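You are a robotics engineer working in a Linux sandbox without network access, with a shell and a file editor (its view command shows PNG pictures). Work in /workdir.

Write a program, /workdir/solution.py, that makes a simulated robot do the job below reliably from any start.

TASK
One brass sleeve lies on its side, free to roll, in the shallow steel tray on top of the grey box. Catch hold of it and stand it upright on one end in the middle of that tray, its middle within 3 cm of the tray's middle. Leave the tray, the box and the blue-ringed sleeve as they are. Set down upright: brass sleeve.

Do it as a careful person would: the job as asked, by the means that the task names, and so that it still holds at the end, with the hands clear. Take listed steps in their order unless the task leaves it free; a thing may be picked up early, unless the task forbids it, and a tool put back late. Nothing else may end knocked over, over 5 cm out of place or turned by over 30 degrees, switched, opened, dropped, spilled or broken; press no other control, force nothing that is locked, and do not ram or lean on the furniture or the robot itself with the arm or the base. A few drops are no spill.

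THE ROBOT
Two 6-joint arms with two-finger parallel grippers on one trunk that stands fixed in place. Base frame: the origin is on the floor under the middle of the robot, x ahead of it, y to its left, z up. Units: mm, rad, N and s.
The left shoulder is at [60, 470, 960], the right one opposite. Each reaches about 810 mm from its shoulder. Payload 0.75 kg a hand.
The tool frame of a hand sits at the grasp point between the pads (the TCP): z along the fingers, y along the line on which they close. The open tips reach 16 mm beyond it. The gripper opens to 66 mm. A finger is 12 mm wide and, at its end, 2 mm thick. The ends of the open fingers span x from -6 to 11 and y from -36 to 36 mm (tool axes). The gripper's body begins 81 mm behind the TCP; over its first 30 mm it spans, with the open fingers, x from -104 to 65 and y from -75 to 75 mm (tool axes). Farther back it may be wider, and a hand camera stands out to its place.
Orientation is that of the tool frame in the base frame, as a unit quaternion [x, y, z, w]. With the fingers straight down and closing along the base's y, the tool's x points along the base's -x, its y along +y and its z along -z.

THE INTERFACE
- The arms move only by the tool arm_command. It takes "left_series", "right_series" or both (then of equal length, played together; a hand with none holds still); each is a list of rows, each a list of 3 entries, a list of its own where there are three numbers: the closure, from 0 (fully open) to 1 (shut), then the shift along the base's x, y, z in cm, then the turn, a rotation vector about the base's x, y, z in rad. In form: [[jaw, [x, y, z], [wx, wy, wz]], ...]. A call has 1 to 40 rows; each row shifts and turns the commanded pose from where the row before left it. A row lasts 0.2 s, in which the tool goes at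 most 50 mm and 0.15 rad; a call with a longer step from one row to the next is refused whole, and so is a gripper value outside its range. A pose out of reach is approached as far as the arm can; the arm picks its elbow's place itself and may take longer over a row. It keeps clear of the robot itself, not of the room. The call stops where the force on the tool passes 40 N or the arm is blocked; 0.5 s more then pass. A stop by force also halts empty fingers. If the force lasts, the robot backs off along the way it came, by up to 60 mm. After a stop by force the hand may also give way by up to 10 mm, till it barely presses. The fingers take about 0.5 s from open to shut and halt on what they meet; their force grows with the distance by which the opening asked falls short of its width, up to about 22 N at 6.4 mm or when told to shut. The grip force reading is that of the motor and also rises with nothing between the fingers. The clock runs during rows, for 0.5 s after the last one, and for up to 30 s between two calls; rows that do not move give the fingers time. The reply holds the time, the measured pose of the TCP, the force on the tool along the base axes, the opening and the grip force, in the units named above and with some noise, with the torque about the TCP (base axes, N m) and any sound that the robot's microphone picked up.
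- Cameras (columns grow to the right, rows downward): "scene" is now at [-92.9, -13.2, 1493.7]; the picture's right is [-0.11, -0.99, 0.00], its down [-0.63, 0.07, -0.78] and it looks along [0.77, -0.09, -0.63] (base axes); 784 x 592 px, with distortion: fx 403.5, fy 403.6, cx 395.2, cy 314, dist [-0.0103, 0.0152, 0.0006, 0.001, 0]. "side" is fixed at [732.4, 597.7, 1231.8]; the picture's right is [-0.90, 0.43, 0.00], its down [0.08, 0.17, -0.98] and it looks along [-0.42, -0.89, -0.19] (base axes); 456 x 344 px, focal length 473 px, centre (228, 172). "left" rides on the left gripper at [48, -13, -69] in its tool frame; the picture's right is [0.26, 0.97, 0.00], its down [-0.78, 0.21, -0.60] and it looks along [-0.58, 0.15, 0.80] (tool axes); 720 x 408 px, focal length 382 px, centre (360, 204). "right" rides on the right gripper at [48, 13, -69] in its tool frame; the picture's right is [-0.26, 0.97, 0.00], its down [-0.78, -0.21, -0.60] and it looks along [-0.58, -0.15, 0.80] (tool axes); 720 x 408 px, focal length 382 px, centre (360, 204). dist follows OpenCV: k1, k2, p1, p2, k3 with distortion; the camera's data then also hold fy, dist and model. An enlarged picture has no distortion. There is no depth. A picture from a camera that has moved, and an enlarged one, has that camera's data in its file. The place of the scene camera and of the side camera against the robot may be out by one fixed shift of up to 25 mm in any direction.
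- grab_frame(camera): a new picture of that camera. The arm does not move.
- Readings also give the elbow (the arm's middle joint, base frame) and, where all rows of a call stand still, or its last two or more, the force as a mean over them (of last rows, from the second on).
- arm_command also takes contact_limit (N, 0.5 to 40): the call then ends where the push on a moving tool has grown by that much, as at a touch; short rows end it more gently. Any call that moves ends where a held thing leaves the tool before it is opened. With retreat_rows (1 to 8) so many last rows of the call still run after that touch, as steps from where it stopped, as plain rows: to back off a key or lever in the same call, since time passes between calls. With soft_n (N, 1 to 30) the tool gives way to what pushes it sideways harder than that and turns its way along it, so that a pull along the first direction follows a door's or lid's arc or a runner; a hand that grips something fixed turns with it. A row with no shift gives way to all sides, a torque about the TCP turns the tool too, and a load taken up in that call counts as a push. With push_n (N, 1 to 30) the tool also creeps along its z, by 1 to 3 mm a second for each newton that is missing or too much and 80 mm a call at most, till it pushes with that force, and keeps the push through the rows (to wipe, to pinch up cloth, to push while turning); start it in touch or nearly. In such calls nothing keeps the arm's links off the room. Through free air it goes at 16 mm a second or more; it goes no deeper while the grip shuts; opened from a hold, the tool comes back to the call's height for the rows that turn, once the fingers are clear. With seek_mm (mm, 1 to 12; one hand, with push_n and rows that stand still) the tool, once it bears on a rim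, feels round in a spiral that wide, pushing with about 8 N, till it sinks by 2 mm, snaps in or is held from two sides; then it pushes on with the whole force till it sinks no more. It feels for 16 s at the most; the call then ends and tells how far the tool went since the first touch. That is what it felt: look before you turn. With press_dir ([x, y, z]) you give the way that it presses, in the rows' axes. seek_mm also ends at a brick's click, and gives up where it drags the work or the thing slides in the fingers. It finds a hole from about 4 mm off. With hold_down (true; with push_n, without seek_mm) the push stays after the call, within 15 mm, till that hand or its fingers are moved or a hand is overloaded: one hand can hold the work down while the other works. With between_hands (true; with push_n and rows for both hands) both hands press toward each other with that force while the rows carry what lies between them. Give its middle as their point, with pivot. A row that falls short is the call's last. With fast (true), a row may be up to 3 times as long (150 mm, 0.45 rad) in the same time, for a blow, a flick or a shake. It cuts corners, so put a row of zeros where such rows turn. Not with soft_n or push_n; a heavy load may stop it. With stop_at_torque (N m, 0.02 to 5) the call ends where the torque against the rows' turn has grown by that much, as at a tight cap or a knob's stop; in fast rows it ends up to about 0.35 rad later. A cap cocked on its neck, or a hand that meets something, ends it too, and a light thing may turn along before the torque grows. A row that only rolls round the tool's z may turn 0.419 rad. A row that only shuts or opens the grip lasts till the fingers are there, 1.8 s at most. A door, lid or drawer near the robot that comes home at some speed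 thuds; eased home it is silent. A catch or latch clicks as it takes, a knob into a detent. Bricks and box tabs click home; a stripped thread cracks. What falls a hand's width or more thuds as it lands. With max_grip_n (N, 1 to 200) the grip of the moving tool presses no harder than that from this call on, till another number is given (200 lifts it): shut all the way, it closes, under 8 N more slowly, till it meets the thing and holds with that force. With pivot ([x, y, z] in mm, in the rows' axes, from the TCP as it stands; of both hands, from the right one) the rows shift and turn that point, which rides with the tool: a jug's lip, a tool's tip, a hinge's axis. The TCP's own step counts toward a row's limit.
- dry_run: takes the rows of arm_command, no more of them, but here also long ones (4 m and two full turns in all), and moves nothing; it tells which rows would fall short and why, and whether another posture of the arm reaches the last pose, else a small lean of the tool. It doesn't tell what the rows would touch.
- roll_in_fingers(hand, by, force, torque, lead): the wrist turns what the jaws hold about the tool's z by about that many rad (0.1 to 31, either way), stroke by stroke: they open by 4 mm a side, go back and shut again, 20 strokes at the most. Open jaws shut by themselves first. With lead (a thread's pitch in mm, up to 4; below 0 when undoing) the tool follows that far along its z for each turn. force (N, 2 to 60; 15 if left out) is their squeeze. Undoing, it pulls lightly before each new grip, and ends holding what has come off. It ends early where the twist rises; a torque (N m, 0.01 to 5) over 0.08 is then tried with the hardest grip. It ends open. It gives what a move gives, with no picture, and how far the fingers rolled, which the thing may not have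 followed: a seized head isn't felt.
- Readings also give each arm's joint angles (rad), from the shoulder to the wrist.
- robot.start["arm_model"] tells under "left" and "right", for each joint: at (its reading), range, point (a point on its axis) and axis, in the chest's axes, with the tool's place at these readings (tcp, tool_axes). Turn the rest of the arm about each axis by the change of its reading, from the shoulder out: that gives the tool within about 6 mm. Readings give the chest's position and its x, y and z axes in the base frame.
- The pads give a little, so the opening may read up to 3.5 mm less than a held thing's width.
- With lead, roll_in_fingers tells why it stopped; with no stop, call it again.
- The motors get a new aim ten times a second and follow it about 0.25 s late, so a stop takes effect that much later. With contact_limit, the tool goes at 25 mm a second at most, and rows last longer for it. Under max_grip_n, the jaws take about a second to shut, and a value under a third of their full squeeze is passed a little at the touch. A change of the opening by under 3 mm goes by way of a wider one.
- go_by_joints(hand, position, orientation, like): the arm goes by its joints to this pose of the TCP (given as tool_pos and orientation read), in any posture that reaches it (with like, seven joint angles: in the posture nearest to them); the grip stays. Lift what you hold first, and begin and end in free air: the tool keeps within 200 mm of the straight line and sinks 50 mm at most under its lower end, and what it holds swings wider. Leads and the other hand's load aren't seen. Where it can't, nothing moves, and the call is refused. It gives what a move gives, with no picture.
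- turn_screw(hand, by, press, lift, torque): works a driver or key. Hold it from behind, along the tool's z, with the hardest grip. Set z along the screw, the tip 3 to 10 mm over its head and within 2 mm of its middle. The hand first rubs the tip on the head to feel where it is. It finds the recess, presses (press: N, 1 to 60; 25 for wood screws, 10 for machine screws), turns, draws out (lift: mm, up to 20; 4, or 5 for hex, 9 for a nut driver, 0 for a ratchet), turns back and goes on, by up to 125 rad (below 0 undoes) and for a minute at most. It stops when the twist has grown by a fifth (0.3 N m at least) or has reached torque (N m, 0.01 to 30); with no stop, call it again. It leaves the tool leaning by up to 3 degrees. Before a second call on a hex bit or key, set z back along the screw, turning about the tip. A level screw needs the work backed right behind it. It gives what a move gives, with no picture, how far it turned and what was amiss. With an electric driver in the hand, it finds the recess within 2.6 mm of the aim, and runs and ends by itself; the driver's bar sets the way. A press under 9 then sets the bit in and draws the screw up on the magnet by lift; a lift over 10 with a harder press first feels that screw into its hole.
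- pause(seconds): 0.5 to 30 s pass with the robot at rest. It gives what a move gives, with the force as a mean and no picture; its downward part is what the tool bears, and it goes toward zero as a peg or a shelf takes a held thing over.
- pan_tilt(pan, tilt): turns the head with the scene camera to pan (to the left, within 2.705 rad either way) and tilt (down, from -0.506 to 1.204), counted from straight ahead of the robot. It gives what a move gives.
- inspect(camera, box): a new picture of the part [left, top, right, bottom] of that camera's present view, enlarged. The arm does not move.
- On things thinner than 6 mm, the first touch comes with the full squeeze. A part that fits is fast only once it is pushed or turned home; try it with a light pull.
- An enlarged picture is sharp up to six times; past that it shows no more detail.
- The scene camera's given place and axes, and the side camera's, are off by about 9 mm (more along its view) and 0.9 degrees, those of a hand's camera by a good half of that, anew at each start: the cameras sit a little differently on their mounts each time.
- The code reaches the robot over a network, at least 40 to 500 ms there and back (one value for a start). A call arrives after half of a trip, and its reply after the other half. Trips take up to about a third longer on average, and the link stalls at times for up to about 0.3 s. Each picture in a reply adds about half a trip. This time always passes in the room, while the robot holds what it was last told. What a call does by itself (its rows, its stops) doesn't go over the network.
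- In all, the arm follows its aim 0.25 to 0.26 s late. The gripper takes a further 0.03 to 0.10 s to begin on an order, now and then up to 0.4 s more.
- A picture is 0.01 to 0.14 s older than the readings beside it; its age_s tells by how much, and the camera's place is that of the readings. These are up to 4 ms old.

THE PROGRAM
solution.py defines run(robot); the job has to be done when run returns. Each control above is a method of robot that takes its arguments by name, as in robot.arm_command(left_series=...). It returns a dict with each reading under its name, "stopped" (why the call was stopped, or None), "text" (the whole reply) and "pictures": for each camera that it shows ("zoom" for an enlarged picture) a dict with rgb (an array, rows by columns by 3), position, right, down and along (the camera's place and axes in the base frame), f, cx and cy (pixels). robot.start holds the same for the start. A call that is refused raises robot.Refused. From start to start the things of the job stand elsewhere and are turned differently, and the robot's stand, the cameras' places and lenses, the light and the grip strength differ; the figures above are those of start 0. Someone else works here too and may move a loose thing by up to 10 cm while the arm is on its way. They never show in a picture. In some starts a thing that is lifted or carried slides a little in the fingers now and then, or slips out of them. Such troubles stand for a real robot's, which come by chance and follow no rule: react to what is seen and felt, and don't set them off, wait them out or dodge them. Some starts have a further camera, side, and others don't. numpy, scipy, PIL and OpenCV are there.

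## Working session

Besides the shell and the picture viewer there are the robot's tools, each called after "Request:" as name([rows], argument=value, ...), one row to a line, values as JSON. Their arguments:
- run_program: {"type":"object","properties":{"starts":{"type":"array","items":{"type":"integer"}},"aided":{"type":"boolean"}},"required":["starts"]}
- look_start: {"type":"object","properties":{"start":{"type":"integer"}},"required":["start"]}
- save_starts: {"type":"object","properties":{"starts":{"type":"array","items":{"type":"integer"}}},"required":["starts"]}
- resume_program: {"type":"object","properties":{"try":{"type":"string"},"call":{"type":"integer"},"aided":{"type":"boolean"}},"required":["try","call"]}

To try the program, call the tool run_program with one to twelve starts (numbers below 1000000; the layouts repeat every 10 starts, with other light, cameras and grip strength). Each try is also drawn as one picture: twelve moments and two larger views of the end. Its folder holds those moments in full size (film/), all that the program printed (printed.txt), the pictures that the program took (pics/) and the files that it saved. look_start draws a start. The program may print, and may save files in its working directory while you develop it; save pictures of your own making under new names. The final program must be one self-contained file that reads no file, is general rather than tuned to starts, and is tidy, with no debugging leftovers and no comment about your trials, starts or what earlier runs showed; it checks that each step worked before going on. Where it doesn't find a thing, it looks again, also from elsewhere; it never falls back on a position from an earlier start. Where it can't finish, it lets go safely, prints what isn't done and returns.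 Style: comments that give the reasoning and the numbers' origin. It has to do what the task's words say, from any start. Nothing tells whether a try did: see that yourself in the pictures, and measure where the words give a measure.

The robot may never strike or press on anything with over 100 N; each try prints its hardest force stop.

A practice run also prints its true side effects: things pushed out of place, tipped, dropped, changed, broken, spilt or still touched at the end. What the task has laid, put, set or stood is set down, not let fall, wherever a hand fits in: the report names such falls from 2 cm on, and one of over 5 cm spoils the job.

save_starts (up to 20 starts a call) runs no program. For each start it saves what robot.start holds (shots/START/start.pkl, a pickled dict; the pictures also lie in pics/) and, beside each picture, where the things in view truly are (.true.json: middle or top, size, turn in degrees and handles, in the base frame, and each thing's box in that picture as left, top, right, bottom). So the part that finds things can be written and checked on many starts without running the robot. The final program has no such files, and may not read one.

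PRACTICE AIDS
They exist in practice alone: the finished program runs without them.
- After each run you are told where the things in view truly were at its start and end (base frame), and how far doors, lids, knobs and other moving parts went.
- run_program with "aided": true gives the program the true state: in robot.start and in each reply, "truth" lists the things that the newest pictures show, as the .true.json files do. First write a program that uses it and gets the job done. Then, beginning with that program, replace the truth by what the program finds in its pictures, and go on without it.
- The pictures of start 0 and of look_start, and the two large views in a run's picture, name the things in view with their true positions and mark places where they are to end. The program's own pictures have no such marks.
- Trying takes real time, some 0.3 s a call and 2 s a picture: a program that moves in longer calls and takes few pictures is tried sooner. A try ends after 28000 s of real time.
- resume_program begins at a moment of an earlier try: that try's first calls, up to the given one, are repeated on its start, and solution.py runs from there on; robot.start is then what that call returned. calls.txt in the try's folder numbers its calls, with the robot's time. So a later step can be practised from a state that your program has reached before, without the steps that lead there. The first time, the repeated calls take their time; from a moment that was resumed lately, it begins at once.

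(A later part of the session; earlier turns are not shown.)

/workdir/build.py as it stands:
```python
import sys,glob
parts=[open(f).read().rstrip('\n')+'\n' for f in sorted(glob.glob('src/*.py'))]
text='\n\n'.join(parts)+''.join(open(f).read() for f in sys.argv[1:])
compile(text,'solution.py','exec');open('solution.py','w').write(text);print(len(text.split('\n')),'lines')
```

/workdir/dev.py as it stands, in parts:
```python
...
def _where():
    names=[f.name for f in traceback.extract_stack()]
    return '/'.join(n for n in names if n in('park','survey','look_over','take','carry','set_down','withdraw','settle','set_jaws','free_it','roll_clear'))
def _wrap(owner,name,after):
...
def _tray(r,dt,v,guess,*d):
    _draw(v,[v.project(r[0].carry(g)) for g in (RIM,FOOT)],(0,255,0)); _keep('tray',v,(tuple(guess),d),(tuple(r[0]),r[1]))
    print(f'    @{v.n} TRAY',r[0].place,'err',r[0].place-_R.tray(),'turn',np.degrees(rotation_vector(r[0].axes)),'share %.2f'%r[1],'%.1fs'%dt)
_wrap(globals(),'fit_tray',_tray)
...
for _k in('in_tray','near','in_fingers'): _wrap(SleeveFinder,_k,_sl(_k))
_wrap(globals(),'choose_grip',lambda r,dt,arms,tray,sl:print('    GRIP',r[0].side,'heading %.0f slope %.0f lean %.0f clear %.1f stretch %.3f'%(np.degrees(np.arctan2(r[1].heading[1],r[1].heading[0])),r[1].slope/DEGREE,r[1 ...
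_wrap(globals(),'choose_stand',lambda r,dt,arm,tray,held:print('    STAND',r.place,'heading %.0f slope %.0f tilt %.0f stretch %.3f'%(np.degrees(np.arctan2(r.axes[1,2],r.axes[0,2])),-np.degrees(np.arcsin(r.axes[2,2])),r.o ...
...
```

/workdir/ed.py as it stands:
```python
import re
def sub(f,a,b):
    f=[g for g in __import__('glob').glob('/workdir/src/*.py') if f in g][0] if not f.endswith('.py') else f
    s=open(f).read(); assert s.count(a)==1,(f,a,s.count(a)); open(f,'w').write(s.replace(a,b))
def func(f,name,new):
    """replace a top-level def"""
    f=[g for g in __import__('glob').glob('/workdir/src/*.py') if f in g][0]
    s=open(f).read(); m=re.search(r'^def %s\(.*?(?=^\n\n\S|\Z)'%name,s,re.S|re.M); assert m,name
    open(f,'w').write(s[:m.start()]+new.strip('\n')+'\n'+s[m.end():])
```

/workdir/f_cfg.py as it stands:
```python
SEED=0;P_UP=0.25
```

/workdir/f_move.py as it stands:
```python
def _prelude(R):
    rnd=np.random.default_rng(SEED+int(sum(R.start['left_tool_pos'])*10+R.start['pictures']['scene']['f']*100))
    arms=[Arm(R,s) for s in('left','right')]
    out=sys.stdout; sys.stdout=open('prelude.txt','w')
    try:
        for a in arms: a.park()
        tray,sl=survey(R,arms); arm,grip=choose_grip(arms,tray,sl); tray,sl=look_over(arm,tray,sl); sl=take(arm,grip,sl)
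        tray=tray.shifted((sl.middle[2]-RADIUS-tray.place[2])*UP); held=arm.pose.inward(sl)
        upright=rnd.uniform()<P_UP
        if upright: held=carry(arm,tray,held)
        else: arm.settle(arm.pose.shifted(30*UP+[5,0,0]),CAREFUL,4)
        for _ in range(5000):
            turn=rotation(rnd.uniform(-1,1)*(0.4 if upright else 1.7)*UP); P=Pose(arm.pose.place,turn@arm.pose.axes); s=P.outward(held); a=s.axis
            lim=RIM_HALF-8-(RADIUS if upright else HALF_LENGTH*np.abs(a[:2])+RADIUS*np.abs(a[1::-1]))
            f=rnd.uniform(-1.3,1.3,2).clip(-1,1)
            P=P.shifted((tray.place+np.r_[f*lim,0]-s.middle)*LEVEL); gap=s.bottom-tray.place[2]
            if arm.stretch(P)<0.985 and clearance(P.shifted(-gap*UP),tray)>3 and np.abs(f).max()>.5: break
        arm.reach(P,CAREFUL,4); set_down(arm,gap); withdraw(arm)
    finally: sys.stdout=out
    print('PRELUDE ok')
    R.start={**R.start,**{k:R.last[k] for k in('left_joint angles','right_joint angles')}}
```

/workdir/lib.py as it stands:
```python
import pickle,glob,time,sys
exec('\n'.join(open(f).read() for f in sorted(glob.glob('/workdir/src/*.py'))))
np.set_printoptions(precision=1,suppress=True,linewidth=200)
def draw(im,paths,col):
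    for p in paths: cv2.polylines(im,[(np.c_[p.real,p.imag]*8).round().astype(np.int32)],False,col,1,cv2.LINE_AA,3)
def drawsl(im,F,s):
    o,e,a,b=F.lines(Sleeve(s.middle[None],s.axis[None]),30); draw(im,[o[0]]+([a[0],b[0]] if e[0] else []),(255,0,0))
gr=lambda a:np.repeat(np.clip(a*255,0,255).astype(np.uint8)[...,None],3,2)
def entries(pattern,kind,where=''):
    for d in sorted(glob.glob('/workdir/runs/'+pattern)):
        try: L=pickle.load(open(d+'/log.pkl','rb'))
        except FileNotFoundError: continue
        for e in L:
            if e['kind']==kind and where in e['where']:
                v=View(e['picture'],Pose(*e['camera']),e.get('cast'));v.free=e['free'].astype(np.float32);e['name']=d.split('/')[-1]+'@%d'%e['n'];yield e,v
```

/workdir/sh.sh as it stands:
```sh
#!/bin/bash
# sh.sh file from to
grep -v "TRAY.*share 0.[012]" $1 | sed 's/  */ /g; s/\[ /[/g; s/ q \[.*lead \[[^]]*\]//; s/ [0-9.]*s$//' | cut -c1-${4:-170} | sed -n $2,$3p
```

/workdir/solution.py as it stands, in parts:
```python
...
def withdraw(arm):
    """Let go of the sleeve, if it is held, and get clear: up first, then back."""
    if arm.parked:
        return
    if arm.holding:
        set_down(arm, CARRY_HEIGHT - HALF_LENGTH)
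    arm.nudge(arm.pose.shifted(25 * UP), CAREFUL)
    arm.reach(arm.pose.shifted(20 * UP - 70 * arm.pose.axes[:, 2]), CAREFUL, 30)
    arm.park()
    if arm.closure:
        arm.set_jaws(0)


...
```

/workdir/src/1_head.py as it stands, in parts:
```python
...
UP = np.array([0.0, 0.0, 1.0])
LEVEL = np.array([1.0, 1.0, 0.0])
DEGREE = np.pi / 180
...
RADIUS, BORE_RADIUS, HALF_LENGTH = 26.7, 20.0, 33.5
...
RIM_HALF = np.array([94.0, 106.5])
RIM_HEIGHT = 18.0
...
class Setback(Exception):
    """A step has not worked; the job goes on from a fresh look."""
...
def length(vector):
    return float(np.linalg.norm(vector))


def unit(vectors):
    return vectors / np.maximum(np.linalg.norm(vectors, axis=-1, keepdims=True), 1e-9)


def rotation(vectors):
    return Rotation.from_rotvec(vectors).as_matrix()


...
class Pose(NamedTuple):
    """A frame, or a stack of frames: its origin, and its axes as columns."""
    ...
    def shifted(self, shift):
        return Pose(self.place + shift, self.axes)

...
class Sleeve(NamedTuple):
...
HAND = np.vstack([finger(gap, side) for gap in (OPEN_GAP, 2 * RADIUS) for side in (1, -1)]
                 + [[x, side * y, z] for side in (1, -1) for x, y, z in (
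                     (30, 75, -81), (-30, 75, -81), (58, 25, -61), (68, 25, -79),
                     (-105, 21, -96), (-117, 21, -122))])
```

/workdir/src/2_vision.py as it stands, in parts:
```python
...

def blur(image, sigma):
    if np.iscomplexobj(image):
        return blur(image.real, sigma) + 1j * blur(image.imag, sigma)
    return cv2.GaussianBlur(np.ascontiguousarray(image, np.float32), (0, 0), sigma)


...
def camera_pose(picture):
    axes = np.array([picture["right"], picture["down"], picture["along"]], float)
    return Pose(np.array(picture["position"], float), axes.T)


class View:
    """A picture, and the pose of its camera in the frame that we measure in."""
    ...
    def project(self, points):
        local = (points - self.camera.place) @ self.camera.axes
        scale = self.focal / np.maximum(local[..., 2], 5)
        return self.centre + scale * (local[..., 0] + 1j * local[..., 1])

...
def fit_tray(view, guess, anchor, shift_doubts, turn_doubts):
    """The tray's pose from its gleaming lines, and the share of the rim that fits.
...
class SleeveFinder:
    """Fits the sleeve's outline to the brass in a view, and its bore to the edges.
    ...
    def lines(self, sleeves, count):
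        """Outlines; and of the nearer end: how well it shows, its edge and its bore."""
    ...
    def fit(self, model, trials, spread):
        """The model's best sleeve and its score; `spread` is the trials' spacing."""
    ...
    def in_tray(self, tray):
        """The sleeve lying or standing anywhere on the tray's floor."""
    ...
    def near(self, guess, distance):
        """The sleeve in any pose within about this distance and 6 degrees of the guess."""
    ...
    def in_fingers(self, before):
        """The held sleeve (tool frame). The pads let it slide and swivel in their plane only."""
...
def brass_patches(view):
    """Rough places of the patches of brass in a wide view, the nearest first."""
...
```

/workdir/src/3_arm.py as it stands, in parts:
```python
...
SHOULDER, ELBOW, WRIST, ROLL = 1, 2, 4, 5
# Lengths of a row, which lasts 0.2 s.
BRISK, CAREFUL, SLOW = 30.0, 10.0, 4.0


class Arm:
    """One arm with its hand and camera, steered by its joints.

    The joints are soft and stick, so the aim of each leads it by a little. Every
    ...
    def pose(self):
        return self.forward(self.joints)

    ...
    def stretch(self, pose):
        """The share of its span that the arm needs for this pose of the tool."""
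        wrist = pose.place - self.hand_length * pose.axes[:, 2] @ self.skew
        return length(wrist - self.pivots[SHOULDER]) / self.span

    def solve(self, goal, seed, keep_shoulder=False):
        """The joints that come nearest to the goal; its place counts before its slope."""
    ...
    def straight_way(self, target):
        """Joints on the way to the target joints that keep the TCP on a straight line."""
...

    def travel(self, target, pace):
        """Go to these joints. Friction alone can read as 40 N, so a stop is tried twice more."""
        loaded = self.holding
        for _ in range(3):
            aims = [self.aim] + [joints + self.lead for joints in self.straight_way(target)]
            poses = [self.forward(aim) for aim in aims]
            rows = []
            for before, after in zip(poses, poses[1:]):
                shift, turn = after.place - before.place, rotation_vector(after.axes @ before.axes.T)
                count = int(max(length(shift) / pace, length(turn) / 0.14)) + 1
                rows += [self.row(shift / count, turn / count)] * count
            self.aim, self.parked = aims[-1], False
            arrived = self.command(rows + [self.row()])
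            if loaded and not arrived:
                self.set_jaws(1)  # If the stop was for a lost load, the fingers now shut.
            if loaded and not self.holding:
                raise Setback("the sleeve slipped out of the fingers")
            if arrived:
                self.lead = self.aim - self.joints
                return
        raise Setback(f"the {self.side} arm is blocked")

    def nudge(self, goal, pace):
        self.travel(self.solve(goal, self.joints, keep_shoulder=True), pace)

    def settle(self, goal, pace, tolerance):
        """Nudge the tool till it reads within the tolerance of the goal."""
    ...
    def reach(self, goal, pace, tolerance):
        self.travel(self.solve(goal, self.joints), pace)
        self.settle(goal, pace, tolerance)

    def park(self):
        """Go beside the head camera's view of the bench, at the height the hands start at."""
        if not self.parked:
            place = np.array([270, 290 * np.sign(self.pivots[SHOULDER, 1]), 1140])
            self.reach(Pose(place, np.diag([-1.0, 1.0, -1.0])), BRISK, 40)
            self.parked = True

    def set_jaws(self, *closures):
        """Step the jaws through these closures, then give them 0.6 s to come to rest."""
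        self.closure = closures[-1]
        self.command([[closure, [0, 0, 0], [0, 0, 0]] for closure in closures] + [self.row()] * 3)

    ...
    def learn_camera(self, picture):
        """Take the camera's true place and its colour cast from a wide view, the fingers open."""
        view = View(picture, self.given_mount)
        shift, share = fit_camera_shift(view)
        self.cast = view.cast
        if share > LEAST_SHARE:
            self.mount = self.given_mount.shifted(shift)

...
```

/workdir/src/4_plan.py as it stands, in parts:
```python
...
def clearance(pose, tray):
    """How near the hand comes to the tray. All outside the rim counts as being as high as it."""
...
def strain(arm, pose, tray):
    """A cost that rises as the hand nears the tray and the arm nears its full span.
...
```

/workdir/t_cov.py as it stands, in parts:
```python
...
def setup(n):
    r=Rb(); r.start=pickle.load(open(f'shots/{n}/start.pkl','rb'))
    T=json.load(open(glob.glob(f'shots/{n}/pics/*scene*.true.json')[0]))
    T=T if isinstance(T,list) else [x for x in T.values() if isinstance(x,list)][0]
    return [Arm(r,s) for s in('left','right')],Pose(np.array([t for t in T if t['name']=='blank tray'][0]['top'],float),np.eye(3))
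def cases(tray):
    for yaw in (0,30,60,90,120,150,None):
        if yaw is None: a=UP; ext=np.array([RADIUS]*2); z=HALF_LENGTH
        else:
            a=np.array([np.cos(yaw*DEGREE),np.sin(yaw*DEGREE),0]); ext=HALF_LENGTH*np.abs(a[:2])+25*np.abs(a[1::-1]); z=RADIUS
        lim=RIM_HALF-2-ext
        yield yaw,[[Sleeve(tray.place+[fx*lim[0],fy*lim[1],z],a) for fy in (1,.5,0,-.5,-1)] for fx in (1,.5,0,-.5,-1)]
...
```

```bash
cd /workdir && cat > t_cov2.py <<'E'
from t_cov import *
for n in map(int,sys.argv[1:]):
    arms,tray=setup(n); print(arms[0].low,arms[0].high.round(3).tolist())
    rows=['']*3
    for yaw,G in cases(tray):
        if yaw is None: continue
        for i,row in enumerate(G[:3]):
            for s in row:
                best=[]
                for arm in arms:
                    for g in itertools.starmap(Grip,itertools.product(np.outer([1,-1],s.axis),np.arange(27,64,3)*DEGREE,np.arange(-30,31,3)*DEGREE)):
                        p=g.pose(s); p=Pose(p.place,p.axes*[-1,-1,1])
                        if arm.stretch(p)<.99 and clearance(p,tray)>-1: best.append((strain(arm,p,tray),arm,p))
                c='.'
                for st,arm,p in sorted(best,key=lambda b:b[0]):
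                    if abs(arm.solve(p,arm.joints)[ROLL])<arm.high[ROLL]-.2: c=arm.side[0].upper() if st<25 else arm.side[0]; break
                rows[i]+=c
            rows[i]+='  '
    print('\n'.join(rows))
E
python t_cov2.py 9; ./sh.sh runs/014_start37/printed.txt 1 60 150 | grep -v "settle"; ./sh.sh runs/014_start36/printed.txt 1 60 150 | grep "@\|GRIP\|jaws\|STAND"
```

```text
[-3.1 -1.8  0.4 -3.1  0.2 -3.1] [3.054, 1.222, 3.107, 3.054, 2.199, 3.054]
LLlr.  lrRRR  ..rrR  .....  LLLLl  LLLLl  
LLLRr  lRRRR  .rRRR  llllr  LLLLL  LLLLL  
LLLRr  LRRRR  rRRRR  LLLLR  LLLLL  LLLLL  
PRELUDE ok
 44 85.2 l park [267.6 292.7 1144.5] miss [-2.4 2.7 4.5] F11 o 65.6 
 45 86.3 r park [271.1 -290.8 1139.4] miss [1.1 -0.8 -0.6] F11 o 65.9 
 @48 TRAY [246.4 93.1 1149.5] err [-223.6 18.1 166.5] turn [-0.1 -0.2 0.5] share 0.31
 @48 TRAY [478. 86.5 973.4] err [8. 11.5 -9.6] turn [0.2 -0.9 0.5] share 0.68
 @48 TRAY [478.1 86.5 973.4] err [8.1 11.5 -9.6] turn [0.1 -0.9 0.4] share 0.68
 @48 IN_TRAY [437.8 90.4 999.4] tilt 89 yaw -22 rel [-39.9 4.3 26.7] relerr [0.1 -0.7 -0.3] share 0.56 TRUE [-40. 5. 27.] tilt 90 err [7.8 10.4 -10.6]
 @50 TRAY [864.4 149. 824.1] err [394.4 74. -158.9] turn [0.4 0.1 0.9] share 0.34
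 GRIP left heading -22 slope 48 lean 0 clear 9.8 stretch 0.741
 51 106.8 l look_over [359.2 131.1 1150.5] miss [-2.7 0. 0.7] F6 o 65.6 
 CAM [1.5 -5.2 -7.2] share 0.51
 @52 NEAR [438. 90. 1018.] tilt 89 yaw -25 tool [-90.5 39.2 125.3] drift [-0.2 -0.5 18. ] share 0.62 TRUE [-40. 5. 27.] tilt 90 err [8. 10. 8.]
 @52 TRAY [479.2 88. 991.8] err [9.2 13. 8.8] turn [3.1 -2.3 -2.6] share 0.46
 OVER tray err [5. 10.6 6.4] skew [-3.1 2.3 3. ]
 53 110.9 l take [392.5 112.8 1076.5] miss [1.7 8.2 -5.7] F8 o 65.6 
 @55 NEAR [433.8 85.8 1009.4] tilt 88 yaw -23 tool [-11.8 2.8 83.9] drift [-1.1 -1. -7.8] share 0.64 TRUE [-40. 5. 27.] tilt 90 err [3.8 5.8 -0.6]
 56 114.4 l take [402.7 97.8 1053.8] miss [-1.2 -0.8 5.4] F7 o 65.6 
 @58 NEAR [432.8 83.5 1009.8] tilt 89 yaw -23 tool [-1.2 2.5 49.7] drift [-1. -2.3 0.4] share 0.61 TRUE [-40. 5. 27.] tilt 90 err [2.8 3.5 -0.2]
 59 119.6 l take [422.3 90.8 1007.1] miss [-0.9 3.1 -3.6] F6 o 65.8 
 @62 NEAR [436.8 91. 1010.8] tilt 89 yaw -24 tool [8.7 -7.4 6.6] drift [4. 7.5 1. ] share 0.65 TRUE [-35. 15. 27.] tilt 90 err [1.8 1. 0.8]
 @68 NEAR [437.3 92.4 1011.1] tilt 89 yaw -25 tool [8.4 0. 6.4] drift [0.5 1.3 0.3] share 0.63 TRUE [-35. 15. 27.] tilt 90 err [2.3 2.4 1.1]
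 69 131.9 l take/set_jaws [426.2 95.7 1009.6] miss [-1.4 -0.9 -0.9] F5 o 53.1 
 @72 IN_FINGERS [9.9 -1.6 6.3] tilt 88 yaw -23 swivel 50 share 0.67 TRUE [-29. 14. 57.] tilt 89 err [2.4 2.3 0.7]
 STAND [477.2 86. 1054. ] heading -37 slope 40 tilt 0 stretch 0.779
 73 141.0 l carry [480.5 87.7 1044.5] miss [3.2 1.8 -9.6] F12 o 53.1 
 @76 IN_FINGERS [10.2 -1.7 6.7] tilt 1 yaw -77 swivel 49 share 0.54 TRUE [7. 14. 63.] tilt 3 err [-1.8 -3.3 -3.6]
 STAND [477.4 86.2 1054.5] heading -37 slope 41 tilt 0 stretch 0.781
 77 145.6 l set_down [477.4 84.5 1054.5] miss [-0.1 -1.7 4.1] F14 o 53.1 
 78 146.9 l set_down [477.6 85.5 1051.5] miss [0. -0.7 1. ] F14 o 53.1 
 79 148.2 l set_down [478.3 87.6 1047.8] miss [0.7 1.5 0.2] F13 o 53.1 
 80 149.4 l set_down [477.2 86.3 1043.9] miss [-0.2 0. 0.1] F12 o 53.1 
 81 150.7 l set_down [476.5 84.8 1040.3] miss [-1. -1.4 0.3] F11 o 53.1 
 82 152.0 l set_down [476.8 85.6 1035.4] miss [-0.6 -0.7 -1. ] F13 o 53.1 
 83 153.3 l set_down [476.9 85.3 1033.5] miss [-0.4 -1. 2. ] F11 o 53.1 
 84 154.6 l set_down [477.2 87.2 1028.5] miss [-0.1 0.8 -1.1] F11 o 53.1 
 85 155.9 l set_down [477.7 86.1 1026. ] miss [0.6 -0.4 1.3] F13 o 53.1 
 86 157.0 l set_down [478. 86. 1026.1] miss [1. -0.6 3.8] F17 o 53.1 
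 87 158.3 l set_down [476.6 85.8 1027. ] miss [-0.4 -0.9 4.7] F19 o 53.1 
 88 159.4 l set_down [476.1 86.5 1026.4] miss [-0.1 -0.8 2.6] F19 o 53.1 
 89 162.1 l set_down/set_jaws [474.5 87.5 1024. ] miss [-1.6 1. -2.4] F10 o 65.9 
 90 163.6 l withdraw [476.2 92.6 1041.6] miss [1.4 5.4 -7.3] F9 o 65.9 
 91 166.2 l withdraw [437.3 124.3 1110.2] miss [3.6 -0.5 3.2] F15 o 65.9 
 92 169.2 l withdraw/park [271.8 296.3 1147.9] miss [1.8 6.3 7.9] F7 o 65.9 
 @95 TRAY [410.4 59.7 1043.4] err [-59.6 -15.3 60.4] turn [0.4 0.1 0.8] share 0.34
 @95 TRAY [478.1 86.5 973.4] err [8.1 11.5 -9.6] turn [0.1 -0.9 0.5] share 0.68
 @95 TRAY [478.1 86.5 973.4] err [8.1 11.5 -9.6] turn [0.2 -0.9 0.5] share 0.68
 @95 IN_TRAY [485.8 99.8 1007.1] tilt 1 yaw 9 rel [8.4 13.4 33.5] relerr [-0.6 0.4 -0.5] share 0.48 TRUE [9. 13. 34.] tilt 0 err [6.8 11.8 -9.9]
 @51 TRAY [407.1 37. 1049.6] err [-112.9 -26. 66.6] turn [-0.5 0. 0.5] share 0.32
 @51 TRAY [545.6 70.6 949.5] err [25.6 7.6 -33.5] turn [-0. 0.3 0.5] share 0.62
 @51 TRAY [545.7 70.7 949.4] err [25.7 7.7 -33.6] turn [-0. 0.3 0.5] share 0.62
 @51 IN_TRAY [490.9 0.8 983.2] tilt 0 yaw 4 rel [-55.6 -69.4 33.5] relerr [0.4 -0.4 -0.5] share 0.43 TRUE [-56. -69. 34.] tilt 0 err [26.9 6.8 -33.8]
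 GRIP left heading -88 slope 42 lean 0 clear 11.2 stretch 0.920
 @56 NEAR [465.7 2.2 1011. ] tilt 6 yaw 68 tool [-94.1 68.8 86.6] drift [-25. 1.5 28.1] share 0.46 TRUE [-56. -69. 34.] tilt 0 err [1.7 8.2 -6. ]
 @56 TRAY [525.2 72.1 985.3] err [5.2 9.1 2.3] turn [5.7 -1.6 -2. ] share 0.60
 @60 NEAR [466.9 -8.6 1011.3] tilt 4 yaw -60 tool [-29.4 -0.4 81.7] drift [1. -1.2 -6.3] share 0.34 TRUE [-56. -69. 34.] tilt 0 err [2.9 -2.6 -5.7]
 @63 NEAR [467. -7.2 1010.6] tilt 4 yaw -56 tool [-22.7 1.2 47.7] drift [0.1 1.5 -0.7] share 0.44 TRUE [-56. -69. 34.] tilt 0 err [3. -1.2 -6.4]
 @67 NEAR [466. -3.3 1009.5] tilt 4 yaw 4 tool [-9.6 1.7 5. ] drift [-1. 3.9 -1.1] share 0.44 TRUE [-56. -69. 34.] tilt 0 err [2. 2.7 -7.5]
 @69 NEAR [466.2 -3.1 1010.1] tilt 4 yaw 1 tool [-8.4 -0.1 7.9] drift [0.2 0.2 0.6] share 0.41 TRUE [-56. -69. 34.] tilt 0 err [2.2 2.9 -6.9]
 70 135.3 l take/set_jaws [466.1 -3.6 1021.5] miss [-0.3 -0.6 -0.1] F13 o 53.7 
 @74 IN_FINGERS [-8.7 -0.1 10.9] tilt 2 yaw 70 swivel 135 share 0.44 TRUE [-52. -66. 58.] tilt 3 err [1.4 1.6 -7.3]
 STAND [521.4 63.5 1048.5] heading -86 slope 45 tilt 0 stretch 0.967
 @77 IN_FINGERS [-8.4 0.2 12.3] tilt 4 yaw -83 swivel 139 share 0.39 TRUE [1. -2. 61.] tilt 1 err [1.5 0.1 -7.2]
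 STAND [521.6 63.9 1049.4] heading -83 slope 49 tilt 0 stretch 0.973
100 171.8 l set_down/set_jaws [523.2 64.8 991.6] miss [-0.4 0.7 0.2] F12 o 65.3 
```

```bash
cd /workdir && ./sh.sh runs/014_start37/prelude.txt 8 60 140 | cut -d' ' -f2,5-; ./sh.sh runs/014_start36/printed.txt 1 80 150 | grep set_down | awk '{printf "%s%s ",$7,$12}'; echo; for d in runs/012_*; do ./sh.sh $d/printed.txt 1 90 150 | grep set_down | awk '{printf "%s%s ",$7,$12}' | sed 's/10\([0-9][0-9]\)\.[0-9]*\]/\1/g'; echo; done
```

```text
9 look_over [360.5 128.7 1156.7] miss [-1.5 5.6 6.5] F6 o 65.9 
CAM -7.6] share 0.48
@10 80.3 1015.1] tilt 86 yaw -1 tool [-108.2 45.1 112.8] drift [2.1 1.2 14.4] share 0.67 TRUE [-55. 0. 27.] tilt 90 err [9.2 11
@10 83.2 990.6] err [10.9 14.2 7.6] turn [3.5 -3.3 -1.5] share 0.47
OVER [3.6 9.1 4. ] skew [-3.6 3.2 2.6]
11 take [373.5 76.4 1077.5] miss [2.4 3.6 -2.3] F17 o 65.9 
@12 73.3 1014.8] tilt 87 yaw -0 tool [-10.7 5.4 75.2] drift [-1.9 -1. -0. ] share 0.67 TRUE [-55. 0. 27.] tilt 90 err [1.6 4.3 
13 take [382.8 72.8 1059. ] miss [-1.3 -0.6 5.3] F7 o 65.9 
14 take/settle [385.1 74.1 1052.3] miss [1. 0.7 -1.4] F7 o 65.9 
@15 72. 1016.6] tilt 89 yaw -0 tool [0.2 1.8 48.2] drift [0.8 -1.3 1.8] share 0.58 TRUE [-55. 0. 27.] tilt 90 err [2.5 3. 6.6]
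16 take [405.3 70.7 1017.4] miss [-1.7 -1.3 -0. ] F5 o 65.9 
17 take/settle [407.8 72.1 1016.4] miss [0.8 0.1 -1. ] F5 o 65.9 
@18 70.4 1015.7] tilt 89 yaw -1 tool [6.6 1.7 6.9] drift [-0.2 -1.5 -0.9] share 0.62 TRUE [-55. 0. 27.] tilt 90 err [2.3 1.4 5.
19 take/set_jaws [408.1 71.4 1017. ] miss [0.3 -0.7 0.6] F12 o 53.4 
20 settle [412.2 71.8 1034.6] miss [-0.8 0.4 -12.4] F22 o 53.3 
21 settle [414.1 71.7 1048. ] miss [1. 0.4 1. ] F22 o 53.3 
22 [448.6 140.6 1030.1] miss [1.4 -2.1 -17.9] F22 o 53.3 
23 settle [447.5 146.3 1044.3] miss [0.1 3.8 -3.7] F15 o 53.3 
24 settle [447.7 142.5 1050.3] miss [0.4 -0. 2.3] F15 o 53.3 
25 set_down [448.9 141.6 1050.7] miss [1.1 -0.9 4.4] F20 o 53.3 
26 set_down [447. 142.9 1046. ] miss [-0.7 0.4 -0.6] F19 o 53.3 
27 set_down [446.4 140.6 1042.7] miss [-1.3 -1.9 0.7] F18 o 53.3 
28 set_down [447.4 141.9 1039.3] miss [-0.3 -0.6 0.5] F18 o 53.3 
29 set_down [448.7 142.6 1036.7] miss [1. 0.1 1.4] F16 o 53.3 
30 set_down [447.9 143. 1033.5] miss [0.2 0.5 0.8] F17 o 53.3 
31 set_down [446.1 142. 1030.2] miss [-1.6 -0.6 0.6] F16 o 53.3 
32 set_down [446.9 142.4 1024.6] miss [-0.8 -0.2 -1.6] F17 o 53.3 
33 set_down [447. 143.5 1018.5] miss [-0.6 0.8 -2.1] F18 o 53.3 
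34 set_down [448.2 142.6 1017.6] miss [0.6 -0.1 3. ] F15 o 53.3 
35 set_down [447.6 141.4 1013.7] miss [0.1 -1.2 -0.1] F20 o 53.3 
36 set_down [447.1 141.4 1011.4] miss [-0.4 -1.3 1.6] F19 o 53.1 
37 set_down [446.1 140.3 1010.1] miss [-1.4 -2.4 2.6] F20 o 53.1 
38 set_down [446.7 140.7 1009.1] miss [-0.8 -2.1 2.8] F20 o 53.1 
39 set_down [446.7 142.8 1008.7] miss [-0.7 -0. 3.3] F19 o 53.1 
40 set_down/set_jaws [448.2 146.7 1008.2] miss [1.5 3.9 -0.5] F16 o 65.4 
41 withdraw [450.8 153.4 1026.3] miss [2.5 6.9 -6.8] F9 o 65.9 
42 withdraw [411.7 173.9 1100.6] miss [3.5 2.5 1.7] F8 o 65.6 
43 withdraw/park [271.8 287.1 1142.3] miss [1.7 -2.9 2.3] F7 o 65.6 
1046.9]F9 1041.3]F10 1036.6]F10 1030.1]F11 1025.3]F6 1024.7]F7 1024.8]F17 1023.2]F29 1023.5]F10 1023.2]F6 1019.5]F30 1019.7]F22 1015.5]F26 1013.1.5] 1010.7]F24 1005.5]F26 1001.6]F21 995.9]F19 995.9]] 991.9]] 991.6]F24 991.4]F18 991.6]F12 
46F21 39F17 39F19 32F22 34F21 1034.3.8] 33F26 33F9 
53F10 1051.1.7] 44F16 1043.2.6] 38F15 34F16 31F16 28F20 1028.3.1] 27F25 27F25 23] 
51F13 49F24 44F22 39F25 36] 1035.2.8] 31F21 26F20 26F23 24F29 23F31 23F30 24F30 23F5 
38F6 34F21 33F18 27F19 23F20 21F16 1020.2.9] 17F21 17F27 18F12 18F25 15F15 
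34] 31F26 27F25 27F21 18F8 18F14 17F29 17] 16F12 
47F8 42F21 38F21 38F17 31F21 29] 26F23 25F16 25F26 25F27 24F5 
46F30 42F16 44] 1041.0.6] 36F19 31F25 28F27 27F31 27F9 26F29 26F8 
47F24 45F22 42F9 1039.0.6] 33F22 31F19 27F8 27F17 27F27 1027.3.3] 27F17 
53F22 1049.-0.4] 48F9 49F24 44F24 40F24 35F25 32F22 1030.1.1] 29F23 29F15 29] 27F22 
52F13 50F18 45F19 40F19 38F17 36F16 31] 29F22 29F15 28F24 29F25 26F14 
55F10 50F11 1048.1.2] 43F10 1039.-0.5] 1034.-1.1] 33F12 31F20 31] 32F20 31F20 26F7 
54F8 48F9 44F9 40F6 38F24 35] 35F13 35F29 35F33 34F18 
```

```bash
cd /workdir && cat > src/4_plan.py <<'E'
# ---------------------------------------------------------------- planning

# The pads take the sleeve this far from its middle, toward the end that is to be
# on top. Its weight (5.5 N) then swivels it toward upright, if at all.
GRIP_OFFSET = 10.0

# Height of the carried sleeve's middle over the tray's floor. Tilted, it reaches
# 43 mm below its middle; the rest is room for the arm's sag. Should it slip, it
# falls 31 mm at most.
CARRY_HEIGHT = 58.0


def hand_axes(heading, slope, lean=0.0):
    """Fingers along the heading and sloping down, camera on top; then leant about the heading."""
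    down = rotation(heading * lean) @ -UP
    z = np.cos(slope) * heading + np.sin(slope) * down
    x = np.sin(slope) * heading - np.cos(slope) * down
    return np.c_[x, np.cross(z, x), z]


class Grip(NamedTuple):
    """How the hand is turned on the sleeve.

    With its camera on top it can stand the sleeve up. With the camera below, its
    bulky housing is out of the tray's way: it can slope less and reach farther.
    """
    heading: np.ndarray
    slope: float
    lean: float
    camera_on_top: bool

    def pose(self, sleeve, standoff=0.0):
        """The tool's pose on this sleeve, or so far back along the way to it."""
        if sleeve.upright:
            heading, place = self.heading, sleeve.middle + GRIP_OFFSET * UP
        else:
            heading = unit(sleeve.axis * LEVEL) * np.sign(sleeve.axis @ self.heading)
            place = sleeve.middle - GRIP_OFFSET * heading
        axes = hand_axes(heading, self.slope, self.lean)
        # Coming in at 60 degrees, the hand clears the rim and keeps the sleeve in sight.
        way = hand_axes(heading, 60 * DEGREE, self.lean)[:, 2]
        return Pose(place - standoff * way, axes if self.camera_on_top else axes * [-1, -1, 1])


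def clearance(pose, tray):
    """How near the hand comes to the tray. All outside the rim counts as being as high as it."""
    points = tray.inward(pose).carry(HAND)
    inside = (RIM_HALF - 2 - np.abs(points[:, :2])).min(axis=1)
    above = points[:, 2] - RIM_HEIGHT
    to_rim = np.where((inside > 0) & (above > 0),
                      np.hypot(inside, above), np.maximum(inside, above))
    return min(to_rim.min(), points[:, 2].min())


def strain(arm, pose, tray):
    """A cost that rises as the hand nears the tray and the arm nears its full span.

    It is 0 with 8 mm and 5 % to spare, and 25 with no room or 1 % to spare. The
    span is taken 25 mm higher up, since the sleeve is to be carried there.
    """
    tight = max(8 - clearance(pose, tray), 0) / 1.6
    stretched = max(arm.stretch(pose.shifted(25 * UP)) - 0.95, 0) / 0.008
    return tight ** 2 + stretched ** 2


def outward_heading(arm, place):
    """The heading that takes the hand farthest: straight away from its shoulder."""
    return unit((place - arm.pivots[SHOULDER]) * LEVEL)


def easy_heading(arm, place):
    """Away from the robot's middle and a little outward.

    Straight outward with the camera on top, the wrist would be past the end of its roll.
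    """
    return unit(unit(place * LEVEL) + 0.4 * outward_heading(arm, place))


def standing_pose(held, tray, heading, tilt=0.0):
    """The tool's pose that stands the held sleeve in the tray's middle, leaning by the tilt."""
    down = held.axis if held.axis[2] > 0 else -held.axis
    ahead = unit(np.array([0, 0, 1]) - down[2] * down)
    across = np.cross(-UP, heading)
    axes = (rotation(across * tilt) @ np.c_[heading, across, -UP]
            @ np.array([ahead, np.cross(down, ahead), down]))
    sleeve = Sleeve(axes @ held.middle, axes @ held.axis)
    return Pose(tray.place - sleeve.middle * LEVEL - sleeve.bottom * UP, axes)


def possible_grips(arm, sleeve):
    slopes = np.arange(27, 64, 3) * DEGREE
    if sleeve.upright:
        swings = rotation(np.outer([-0.7, -0.45, 0.45, 0.7], UP))
        choices = swings @ outward_heading(arm, sleeve.middle), slopes, [0.0], [True]
    else:
        # Leaning by more than 24 degrees, the lower finger would meet the floor.
        leans = np.arange(-24, 25, 3) * DEGREE
        choices = np.outer([1, -1], unit(sleeve.axis * LEVEL)), slopes, leans, [True, False]
    return itertools.starmap(Grip, itertools.product(*choices))


def grip_cost(arm, grip, tray, sleeve):
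    """The strain of taking the sleeve and of setting it down; odd angles count a little."""
    taking = grip.pose(sleeve)
    best_slope = (35 if sleeve.upright else 48) * DEGREE
    oddness = ((grip.slope - best_slope) ** 2 + grip.lean ** 2) / (8 * DEGREE) ** 2
    standing = standing_pose(taking.inward(sleeve), tray, outward_heading(arm, tray.place))
    # A hard stand can be eased by a tilt, and is still better than gripping twice.
    afterwards = min(strain(arm, standing, tray), 25) if grip.camera_on_top else 35
    return strain(arm, taking, tray) + oddness + afterwards


def choose_grip(arms, tray, sleeve):
    """The best arm and grip, of those that fit into the tray and lie within reach."""
    options = [(arm, grip) for arm in arms for grip in possible_grips(arm, sleeve)
               if arm.stretch(grip.pose(sleeve)) < 0.99 and clearance(grip.pose(sleeve), tray) > -1]
    for arm, grip in sorted(options, key=lambda option: grip_cost(*option, tray, sleeve)):
        # The wrist must have some roll left for the corrections on the way.
        if abs(arm.solve(grip.pose(sleeve), arm.joints)[ROLL]) < arm.high[ROLL] - 0.2:
            return arm, grip
    raise Setback("neither hand can grip the sleeve where it lies")


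def choose_stand(arm, tray, held):
    """The tool's pose that holds the sleeve upright over the tray's middle.

    The sleeve is round, so the hand may point any way. It points as nearly
    outward as it can without the shoulder having to turn back under the load.
    """
    outward = outward_heading(arm, tray.place)
    # If the sleeve has swivelled too far to be held upright, it is set down
    # leaning; it rights itself from any tilt under atan(26.7 / 33.5) = 38 degrees.
    tilt = min(np.arange(-50, 51, 2) * DEGREE, key=lambda tilt: (
        (tilt / (5 * DEGREE)) ** 2 + strain(arm, standing_pose(held, tray, outward, tilt), tray)))
    present_side = np.copysign(1, np.cross(outward, arm.pose.axes[:, 2])[2])
    choice, joints = None, arm.joints
    for swing in np.arange(0, 80, 3) * DEGREE:
        pose = standing_pose(held, tray, rotation(present_side * swing * UP) @ outward, tilt)
        pose = pose.shifted((tray.place[2] + CARRY_HEIGHT - pose.outward(held).middle[2]) * UP)
        if choice and arm.stretch(pose) > 0.985:
            break
        choice, joints = pose, arm.solve(pose, joints)
        if (joints[SHOULDER] > arm.joints[SHOULDER] - 0.005
                and abs(joints[ROLL]) < arm.high[ROLL] - 0.2):
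            break
    return choice


def choose_lay(arm, tray):
    """The tool's pose that holds the sleeve, gripped camera below, over an easier place.

    From a slope of 42 degrees on, the camera clears the rim.
    """
    heading = easy_heading(arm, tray.place)
    sleeve = Sleeve(tray.place - 30 * heading + CARRY_HEIGHT * UP, heading)
    return Grip(heading, 42 * DEGREE, 0.0, camera_on_top=False).pose(sleeve)
E
cat > src/5_job.py <<'E'
# ----------------------------------------------------------------- the job

# The task allows 30 mm; the head camera tells the sleeve's place in the tray to 4 mm.
ALLOWED_OFFSET = 24.0

# Pan and tilt of the head: at the bench ahead, then nearer, farther and to either side.
HEAD_POSES = (0.0, 0.68), (0.0, 0.95), (0.0, 0.45), (0.5, 0.75), (-0.5, 0.75)

# The stops on the way to the grip: standoff, pace and tolerance. At 75 mm the tips
# are above the sleeve wherever it lies; at 26 mm they are about to pass its flanks,
# with 6 mm to spare on either side.
APPROACH = (75, BRISK, 8.0), (45, CAREFUL, 4.0), (26, SLOW, 3.0), (2, SLOW, 2.5)

ATTEMPTS = 8


def level(tray):
    """The tray stands level, so the tilt that a camera sees is that camera's error."""
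    x = unit(tray.axes[:, 0] * LEVEL)
    return Pose(tray.place, np.c_[x, np.cross(UP, x), UP])


def zoom(robot, wide, place):
    """The head camera's enlarged view of all the tray, if the sleeve at this place is in it."""
    pixel = wide.project(place)
    half = 205 * wide.focal / ((place - wide.camera.place) @ wide.camera.axes[:, 2])
    box = np.array([pixel.real, pixel.imag] * 2) + half * np.array([-1, -0.75, 1, 0.75])
    box = np.clip(box, 0, wide.light.shape[::-1] * 2).astype(int).tolist()
    picture = robot.inspect(camera="scene", box=box)["pictures"]["zoom"]
    return View(picture, camera_pose(picture))


def tray_around(view, place):
    """The best fit of a tray around the brass at this place, and its share.

    The sleeve may lie anywhere in the tray, and the camera's axes are good to a
    degree. Dark flanks make a patch seem smaller, and so up to a quarter farther.
    """
    sight = place - view.camera.place
    shift_doubts = np.array([[45, 0, 0], [0, 50, 0], 50 * unit(sight)])
    turn_doubts = np.diag([0.012, 0.012, 0.3])
    fits = [fit_tray(view, Pose(anchor - RADIUS * UP, np.eye(3)), anchor, shift_doubts, turn_doubts)
            for anchor in view.camera.place + np.outer([0.76, 0.89, 1.02], sight)]
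    return max(fits, key=lambda fit: fit[1])


def survey(robot, arms):
    """The tray and the sleeve by the head camera. Other brass has no tray around it."""
    for pan, tilt in HEAD_POSES:
        robot.pan_tilt(pan=pan, tilt=tilt)
        picture = robot.grab_frame(camera="scene")["pictures"]["scene"]
        wide = View(picture, camera_pose(picture))
        finds = []
        for place in brass_patches(wide):
            # The arms reach 81 cm, and what they can get at lies below the parked hands.
            if place[2] > PARK_PLACE[2] or all(length(place - arm.pivots[SHOULDER]) > 1000
                                               for arm in arms):
                continue
            view = zoom(robot, wide, place)
            tray, share = tray_around(view, place)
            if share > LEAST_SHARE:
                finder = SleeveFinder(view)
                sleeve = finder.in_tray(tray)
                finds.append((min(share, finder.share(sleeve)), tray, sleeve))
        share, tray, sleeve = max(finds, key=lambda find: find[0], default=(0, None, None))
        if share > LEAST_SHARE:
            return level(tray), level(tray).outward(tray.inward(sleeve))
    raise Setback("the head camera finds no tray with a sleeve in it")


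def find_again(view, expected, doubt):
    """The sleeve, if it is still within three doubts (mm) and 15 degrees of where it was."""
    finder = SleeveFinder(view)
    sleeve = finder.near(expected, doubt)
    if (finder.share(sleeve) < LEAST_SHARE or length(sleeve.middle - expected.middle) > 3 * doubt
            or sleeve.axis @ expected.axis < np.cos(15 * DEGREE)):
        raise Setback("the sleeve is no longer where it was")
    return sleeve


def look_over(arm, tray, sleeve):
    """Tray and sleeve as the hand's camera finds them, in terms of this arm's readings.

    From 300 mm off, with the fingers 20 degrees down, the tray shows between
    them. Its level rim also tells how the hand is truly turned.
    """
    axes = hand_axes(easy_heading(arm, tray.place), 20 * DEGREE)
    ahead = axes @ (arm.mount.place + 300 * arm.mount.axes[:, 2])
    target = tray.place + (sleeve.middle - tray.place) * [0, 0.6, 0]
    arm.reach(Pose(target - ahead, axes), BRISK, 15)
    picture = arm.picture()
    arm.learn_camera(picture)
    view = arm.view(picture, arm.pose)
    # The head camera's place is out by up to 35 mm, and 6 degrees at the hand add 30 mm.
    seen = find_again(view, sleeve, 22)
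    # The sleeve settles all about the tray but a turn round its own axis, unless it has rolled.
    turn = rotation(np.cross(sleeve.axis, seen.axis))
    guess = Pose(seen.middle, turn).outward(tray.shifted(-sleeve.middle))
    seen_tray, share = fit_tray(view, guess, seen.middle, np.diag([12, 12, 1.5]),
                                0.01 * np.eye(3) + 0.04 * np.outer(seen.axis, seen.axis))
    # With so good a guess, less of the rim is proof enough.
    if share < 0.7 * LEAST_SHARE:
        raise Setback(f"the {arm.side} hand's camera does not find the tray around the sleeve")
    in_tool = arm.pose.inward(seen_tray), arm.pose.inward(seen)
    arm.skew = tray.axes @ seen_tray.axes.T @ arm.skew
    return [arm.pose.outward(thing) for thing in in_tool]


def take(arm, grip, sleeve):
    """Close in on the sleeve by sight and grip it; return where it lay.

    The hand goes on to the next stop only when a look confirms the one before,
    so it follows a sleeve that rolls. The readings' error changes with the
    posture, by less and less as the steps get shorter.
    """
    for standoff, pace, tolerance in APPROACH:
        for look in range(6):
            move = arm.settle if look else arm.reach
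            move(grip.pose(sleeve, standoff), pace, tolerance)
            view = arm.view(arm.picture(), arm.pose)
            expected, sleeve = sleeve, find_again(view, sleeve, tolerance + 3)
            if length(sleeve.middle - expected.middle) < tolerance:
                break
        else:
            raise Setback("the sleeve does not keep still")
    # The pads meet the sleeve at a closure of 0.19; shut, they press with all their force.
    arm.set_jaws(0.08, 0.16, 0.24, 1)
    # They give by up to 3.5 mm, and the fingers stand wider apart behind their tips.
    if not -6 < arm.opening - 2 * RADIUS < 3:
        arm.set_jaws(0)
        raise Setback("the fingers did not shut on the sleeve's diameter")
    return sleeve


def lift(arm, tray, sleeve):
    """Raise the sleeve. Edging 5 mm toward the middle keeps it from dragging on a wall."""
    rise = tray.place[2] + CARRY_HEIGHT - sleeve.middle[2]
    inward = unit((tray.place - sleeve.middle) * LEVEL)
    arm.settle(arm.pose.shifted(rise * UP + 5 * inward), CAREFUL, 4)


def look_in_hand(arm, held):
    """How the sleeve sits in the fingers now (tool frame); it may have slid.

    If the picture does not tell, it is taken to sit as before: the fingers
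    still feel it, and it is set down by touch.
    """
    finder = SleeveFinder(arm.view(arm.picture(), Pose(np.zeros(3), np.eye(3))))
    seen = finder.in_fingers(held)
    return seen if finder.share(seen) > LEAST_SHARE else held


def carry(arm, goal):
    """Take the sleeve to the goal, sparing the sticky shoulder any small turn."""
    shoulder_turn = arm.solve(goal, arm.joints)[SHOULDER] - arm.joints[SHOULDER]
    arm.travel(arm.solve(goal, arm.joints, keep_shoulder=abs(shoulder_turn) < 0.02), CAREFUL)
    arm.settle(goal, CAREFUL, 4)


def turn_upright(arm, tray, held):
    """Bring the sleeve upright over the tray's middle; return how it is then held."""
    for _ in range(4):
        held = look_in_hand(arm, held)
        goal = choose_stand(arm, tray, held)
        now, wanted = arm.pose.outward(held), goal.outward(held)
        if (length(now.middle - wanted.middle) < 8
                and abs(now.axis @ wanted.axis) > np.cos(5 * DEGREE)):
            break
        carry(arm, goal)
    return held


def set_down(arm, gap):
    """Lower the sleeve till the tray bears it, about `gap` mm down, and let go.

    Friction drowns the force reading, but the height tells: the hand stops
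    sinking. Three steps of 4 mm that gain less than one also take the load's sag
    out of the arm. Well above the floor it takes six, as sticking joints stall
    the hand too. The gap is good to 10 mm; any deeper, the fingers are sliding.
    """
    top, depths = arm.pose, [0.0]
    try:
        while depths[-1] < gap + 12:
            arm.nudge(top.shifted(-(depths[-1] + 4) * UP), SLOW)
            depths.append(top.place[2] - arm.pose.place[2])
            steps = 3 if depths[-1] > gap - 10 else 6
            if len(depths) > steps and depths[-1] < depths[-1 - steps] + 4:
                break
    finally:  # A hand that is blocked on its way down has met the floor as well.
        arm.set_jaws(0.24, 0.16, 0.08, 0)


def handle(arm, grip, tray, sleeve):
    """Stand the sleeve in the tray's middle or, if this grip can't, lay it within easier reach."""
    tray, sleeve = look_over(arm, tray, sleeve)
    sleeve = take(arm, grip, sleeve)
    held = arm.pose.inward(sleeve)
    # Seen from close by, the sleeve gives the floor's height best.
    floor = sleeve.middle[2] - (HALF_LENGTH if sleeve.upright else RADIUS)
    tray = tray.shifted((floor - tray.place[2]) * UP)
    lift(arm, tray, sleeve)
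    if grip.camera_on_top:
        held = turn_upright(arm, tray, held)
    else:
        carry(arm, choose_lay(arm, tray))
    set_down(arm, arm.pose.outward(held).bottom - floor)


def withdraw(arm):
    """Set the sleeve down, if it is still held, and get clear of it: up first, then back."""
    if arm.holding:
        set_down(arm, CARRY_HEIGHT - RADIUS)
    arm.nudge(arm.pose.shifted(25 * UP), CAREFUL)
    arm.reach(arm.pose.shifted(20 * UP - 70 * arm.pose.axes[:, 2]), CAREFUL, 30)


def run(robot):
    """Look, handle the sleeve and look again, till it is seen to stand with the hands clear."""
    arms = [Arm(robot, side) for side in ("left", "right")]
    for attempts_left in range(ATTEMPTS, -1, -1):
        try:
            for arm in arms:
                arm.park()
            tray, sleeve = survey(robot, arms)
            offset = length((sleeve.middle - tray.place) * LEVEL)
            print(f"The sleeve {'stands' if sleeve.upright else 'lies'} "
                  f"{offset:.0f} mm from the tray's middle.")
            if sleeve.upright and offset < ALLOWED_OFFSET:
                print("Done.")
                return
            if attempts_left:
                arm, grip = choose_grip(arms, tray, sleeve)
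                try:
                    handle(arm, grip, tray, sleeve)
                finally:
                    withdraw(arm)
        except (Setback, robot.Refused) as setback:
            print(f"Setback: {setback}.")
    print("Not done: the sleeve is not seen to stand upright in the tray's middle.")
E
python - <<'E'
from ed import *
sub('vision','''
def blur(image''','''
# A fit counts from this share of its model's lines. Faint and burnt-out stretches
# keep a right one to about a half; stray lines give a wrong one under a third.
LEAST_SHARE = 0.3


def blur(image''')
sub('arm','''BRISK, CAREFUL, SLOW = 30.0, 10.0, 4.0
''','''BRISK, CAREFUL, SLOW = 30.0, 10.0, 4.0

# Where the left hand waits: beside the head camera's view of the bench, and as
# high as the hands start. The right one waits opposite.
PARK_PLACE = np.array([270.0, 290.0, 1140.0])
''')
sub('arm','''        """Go beside the head camera's view of the bench, at the height the hands start at."""
        if not self.parked:
            place = np.array([270, 290 * np.sign(self.pivots[SHOULDER, 1]), 1140])
            self.reach(Pose(place, np.diag([-1.0, 1.0, -1.0])), BRISK, 40)
            self.parked = True
''','''        if not self.parked:
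            place = PARK_PLACE * [1, np.sign(self.pivots[SHOULDER, 1]), 1]
            self.reach(Pose(place, np.diag([-1.0, 1.0, -1.0])), BRISK, 40)
            self.parked = True
''')
sub('arm','''    def travel(self, target, pace):
        """Go to these joints. Friction''','''    def leg(self, target, pace):
        """Go to these joints. Friction''')
sub('arm','''    def nudge(self, goal, pace):''','''    def travel(self, target, pace):
        """Go to these joints; with a load, in legs of under 45 degrees.

        The arm's sag grows by 15 mm in half a turn of the wrist, enough to scrape
        the sleeve on the floor. Each leg makes up what the one before has lost.
        """
        stops = list(self.straight_way(target))[2:-1:3] if self.holding else []
        for joints in stops + [target]:
            self.leg(joints, pace)

    def nudge(self, goal, pace):''')
sub('job','''CAREFUL, 30)
''','''CAREFUL, 30)
    if arm.closure:
        arm.set_jaws(0)
''')
sub('dev.py',"'take','carry','set_down'","'take','lift','turn_upright','carry','set_down'")
sub('dev.py',"print('    GRIP',r[0].side,","print('    GRIP',r[0].side,'' if r[1].camera_on_top else 'BELOW',")
sub('dev.py',"    print(f'    @{v.n} TRAY'","    if r[1]>.29 or 'survey' not in _where(): print(f'    @{v.n} TRAY'")
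sub('f_move.py',"""        if upright: held=carry(arm,tray,held)
        else: arm.settle(arm.pose.shifted(30*UP+[5,0,0]),CAREFUL,4)
""","""        lift(arm,tray,sl)
        if upright: held=turn_upright(arm,tray,held)
""")
sub('f_move.py',"""; withdraw(arm)
    finally: sys.stdout=out""","""
    except Setback as x: print('PRELUDE',x,file=out)
    finally: withdraw(arm); arm.park(); sys.stdout=out""")
sub('f_move.py',"tray)>3 and","tray)>6 and")
E
python build.py dev.py f_move.py f_cfg.py
```

```text
1184 lines
```

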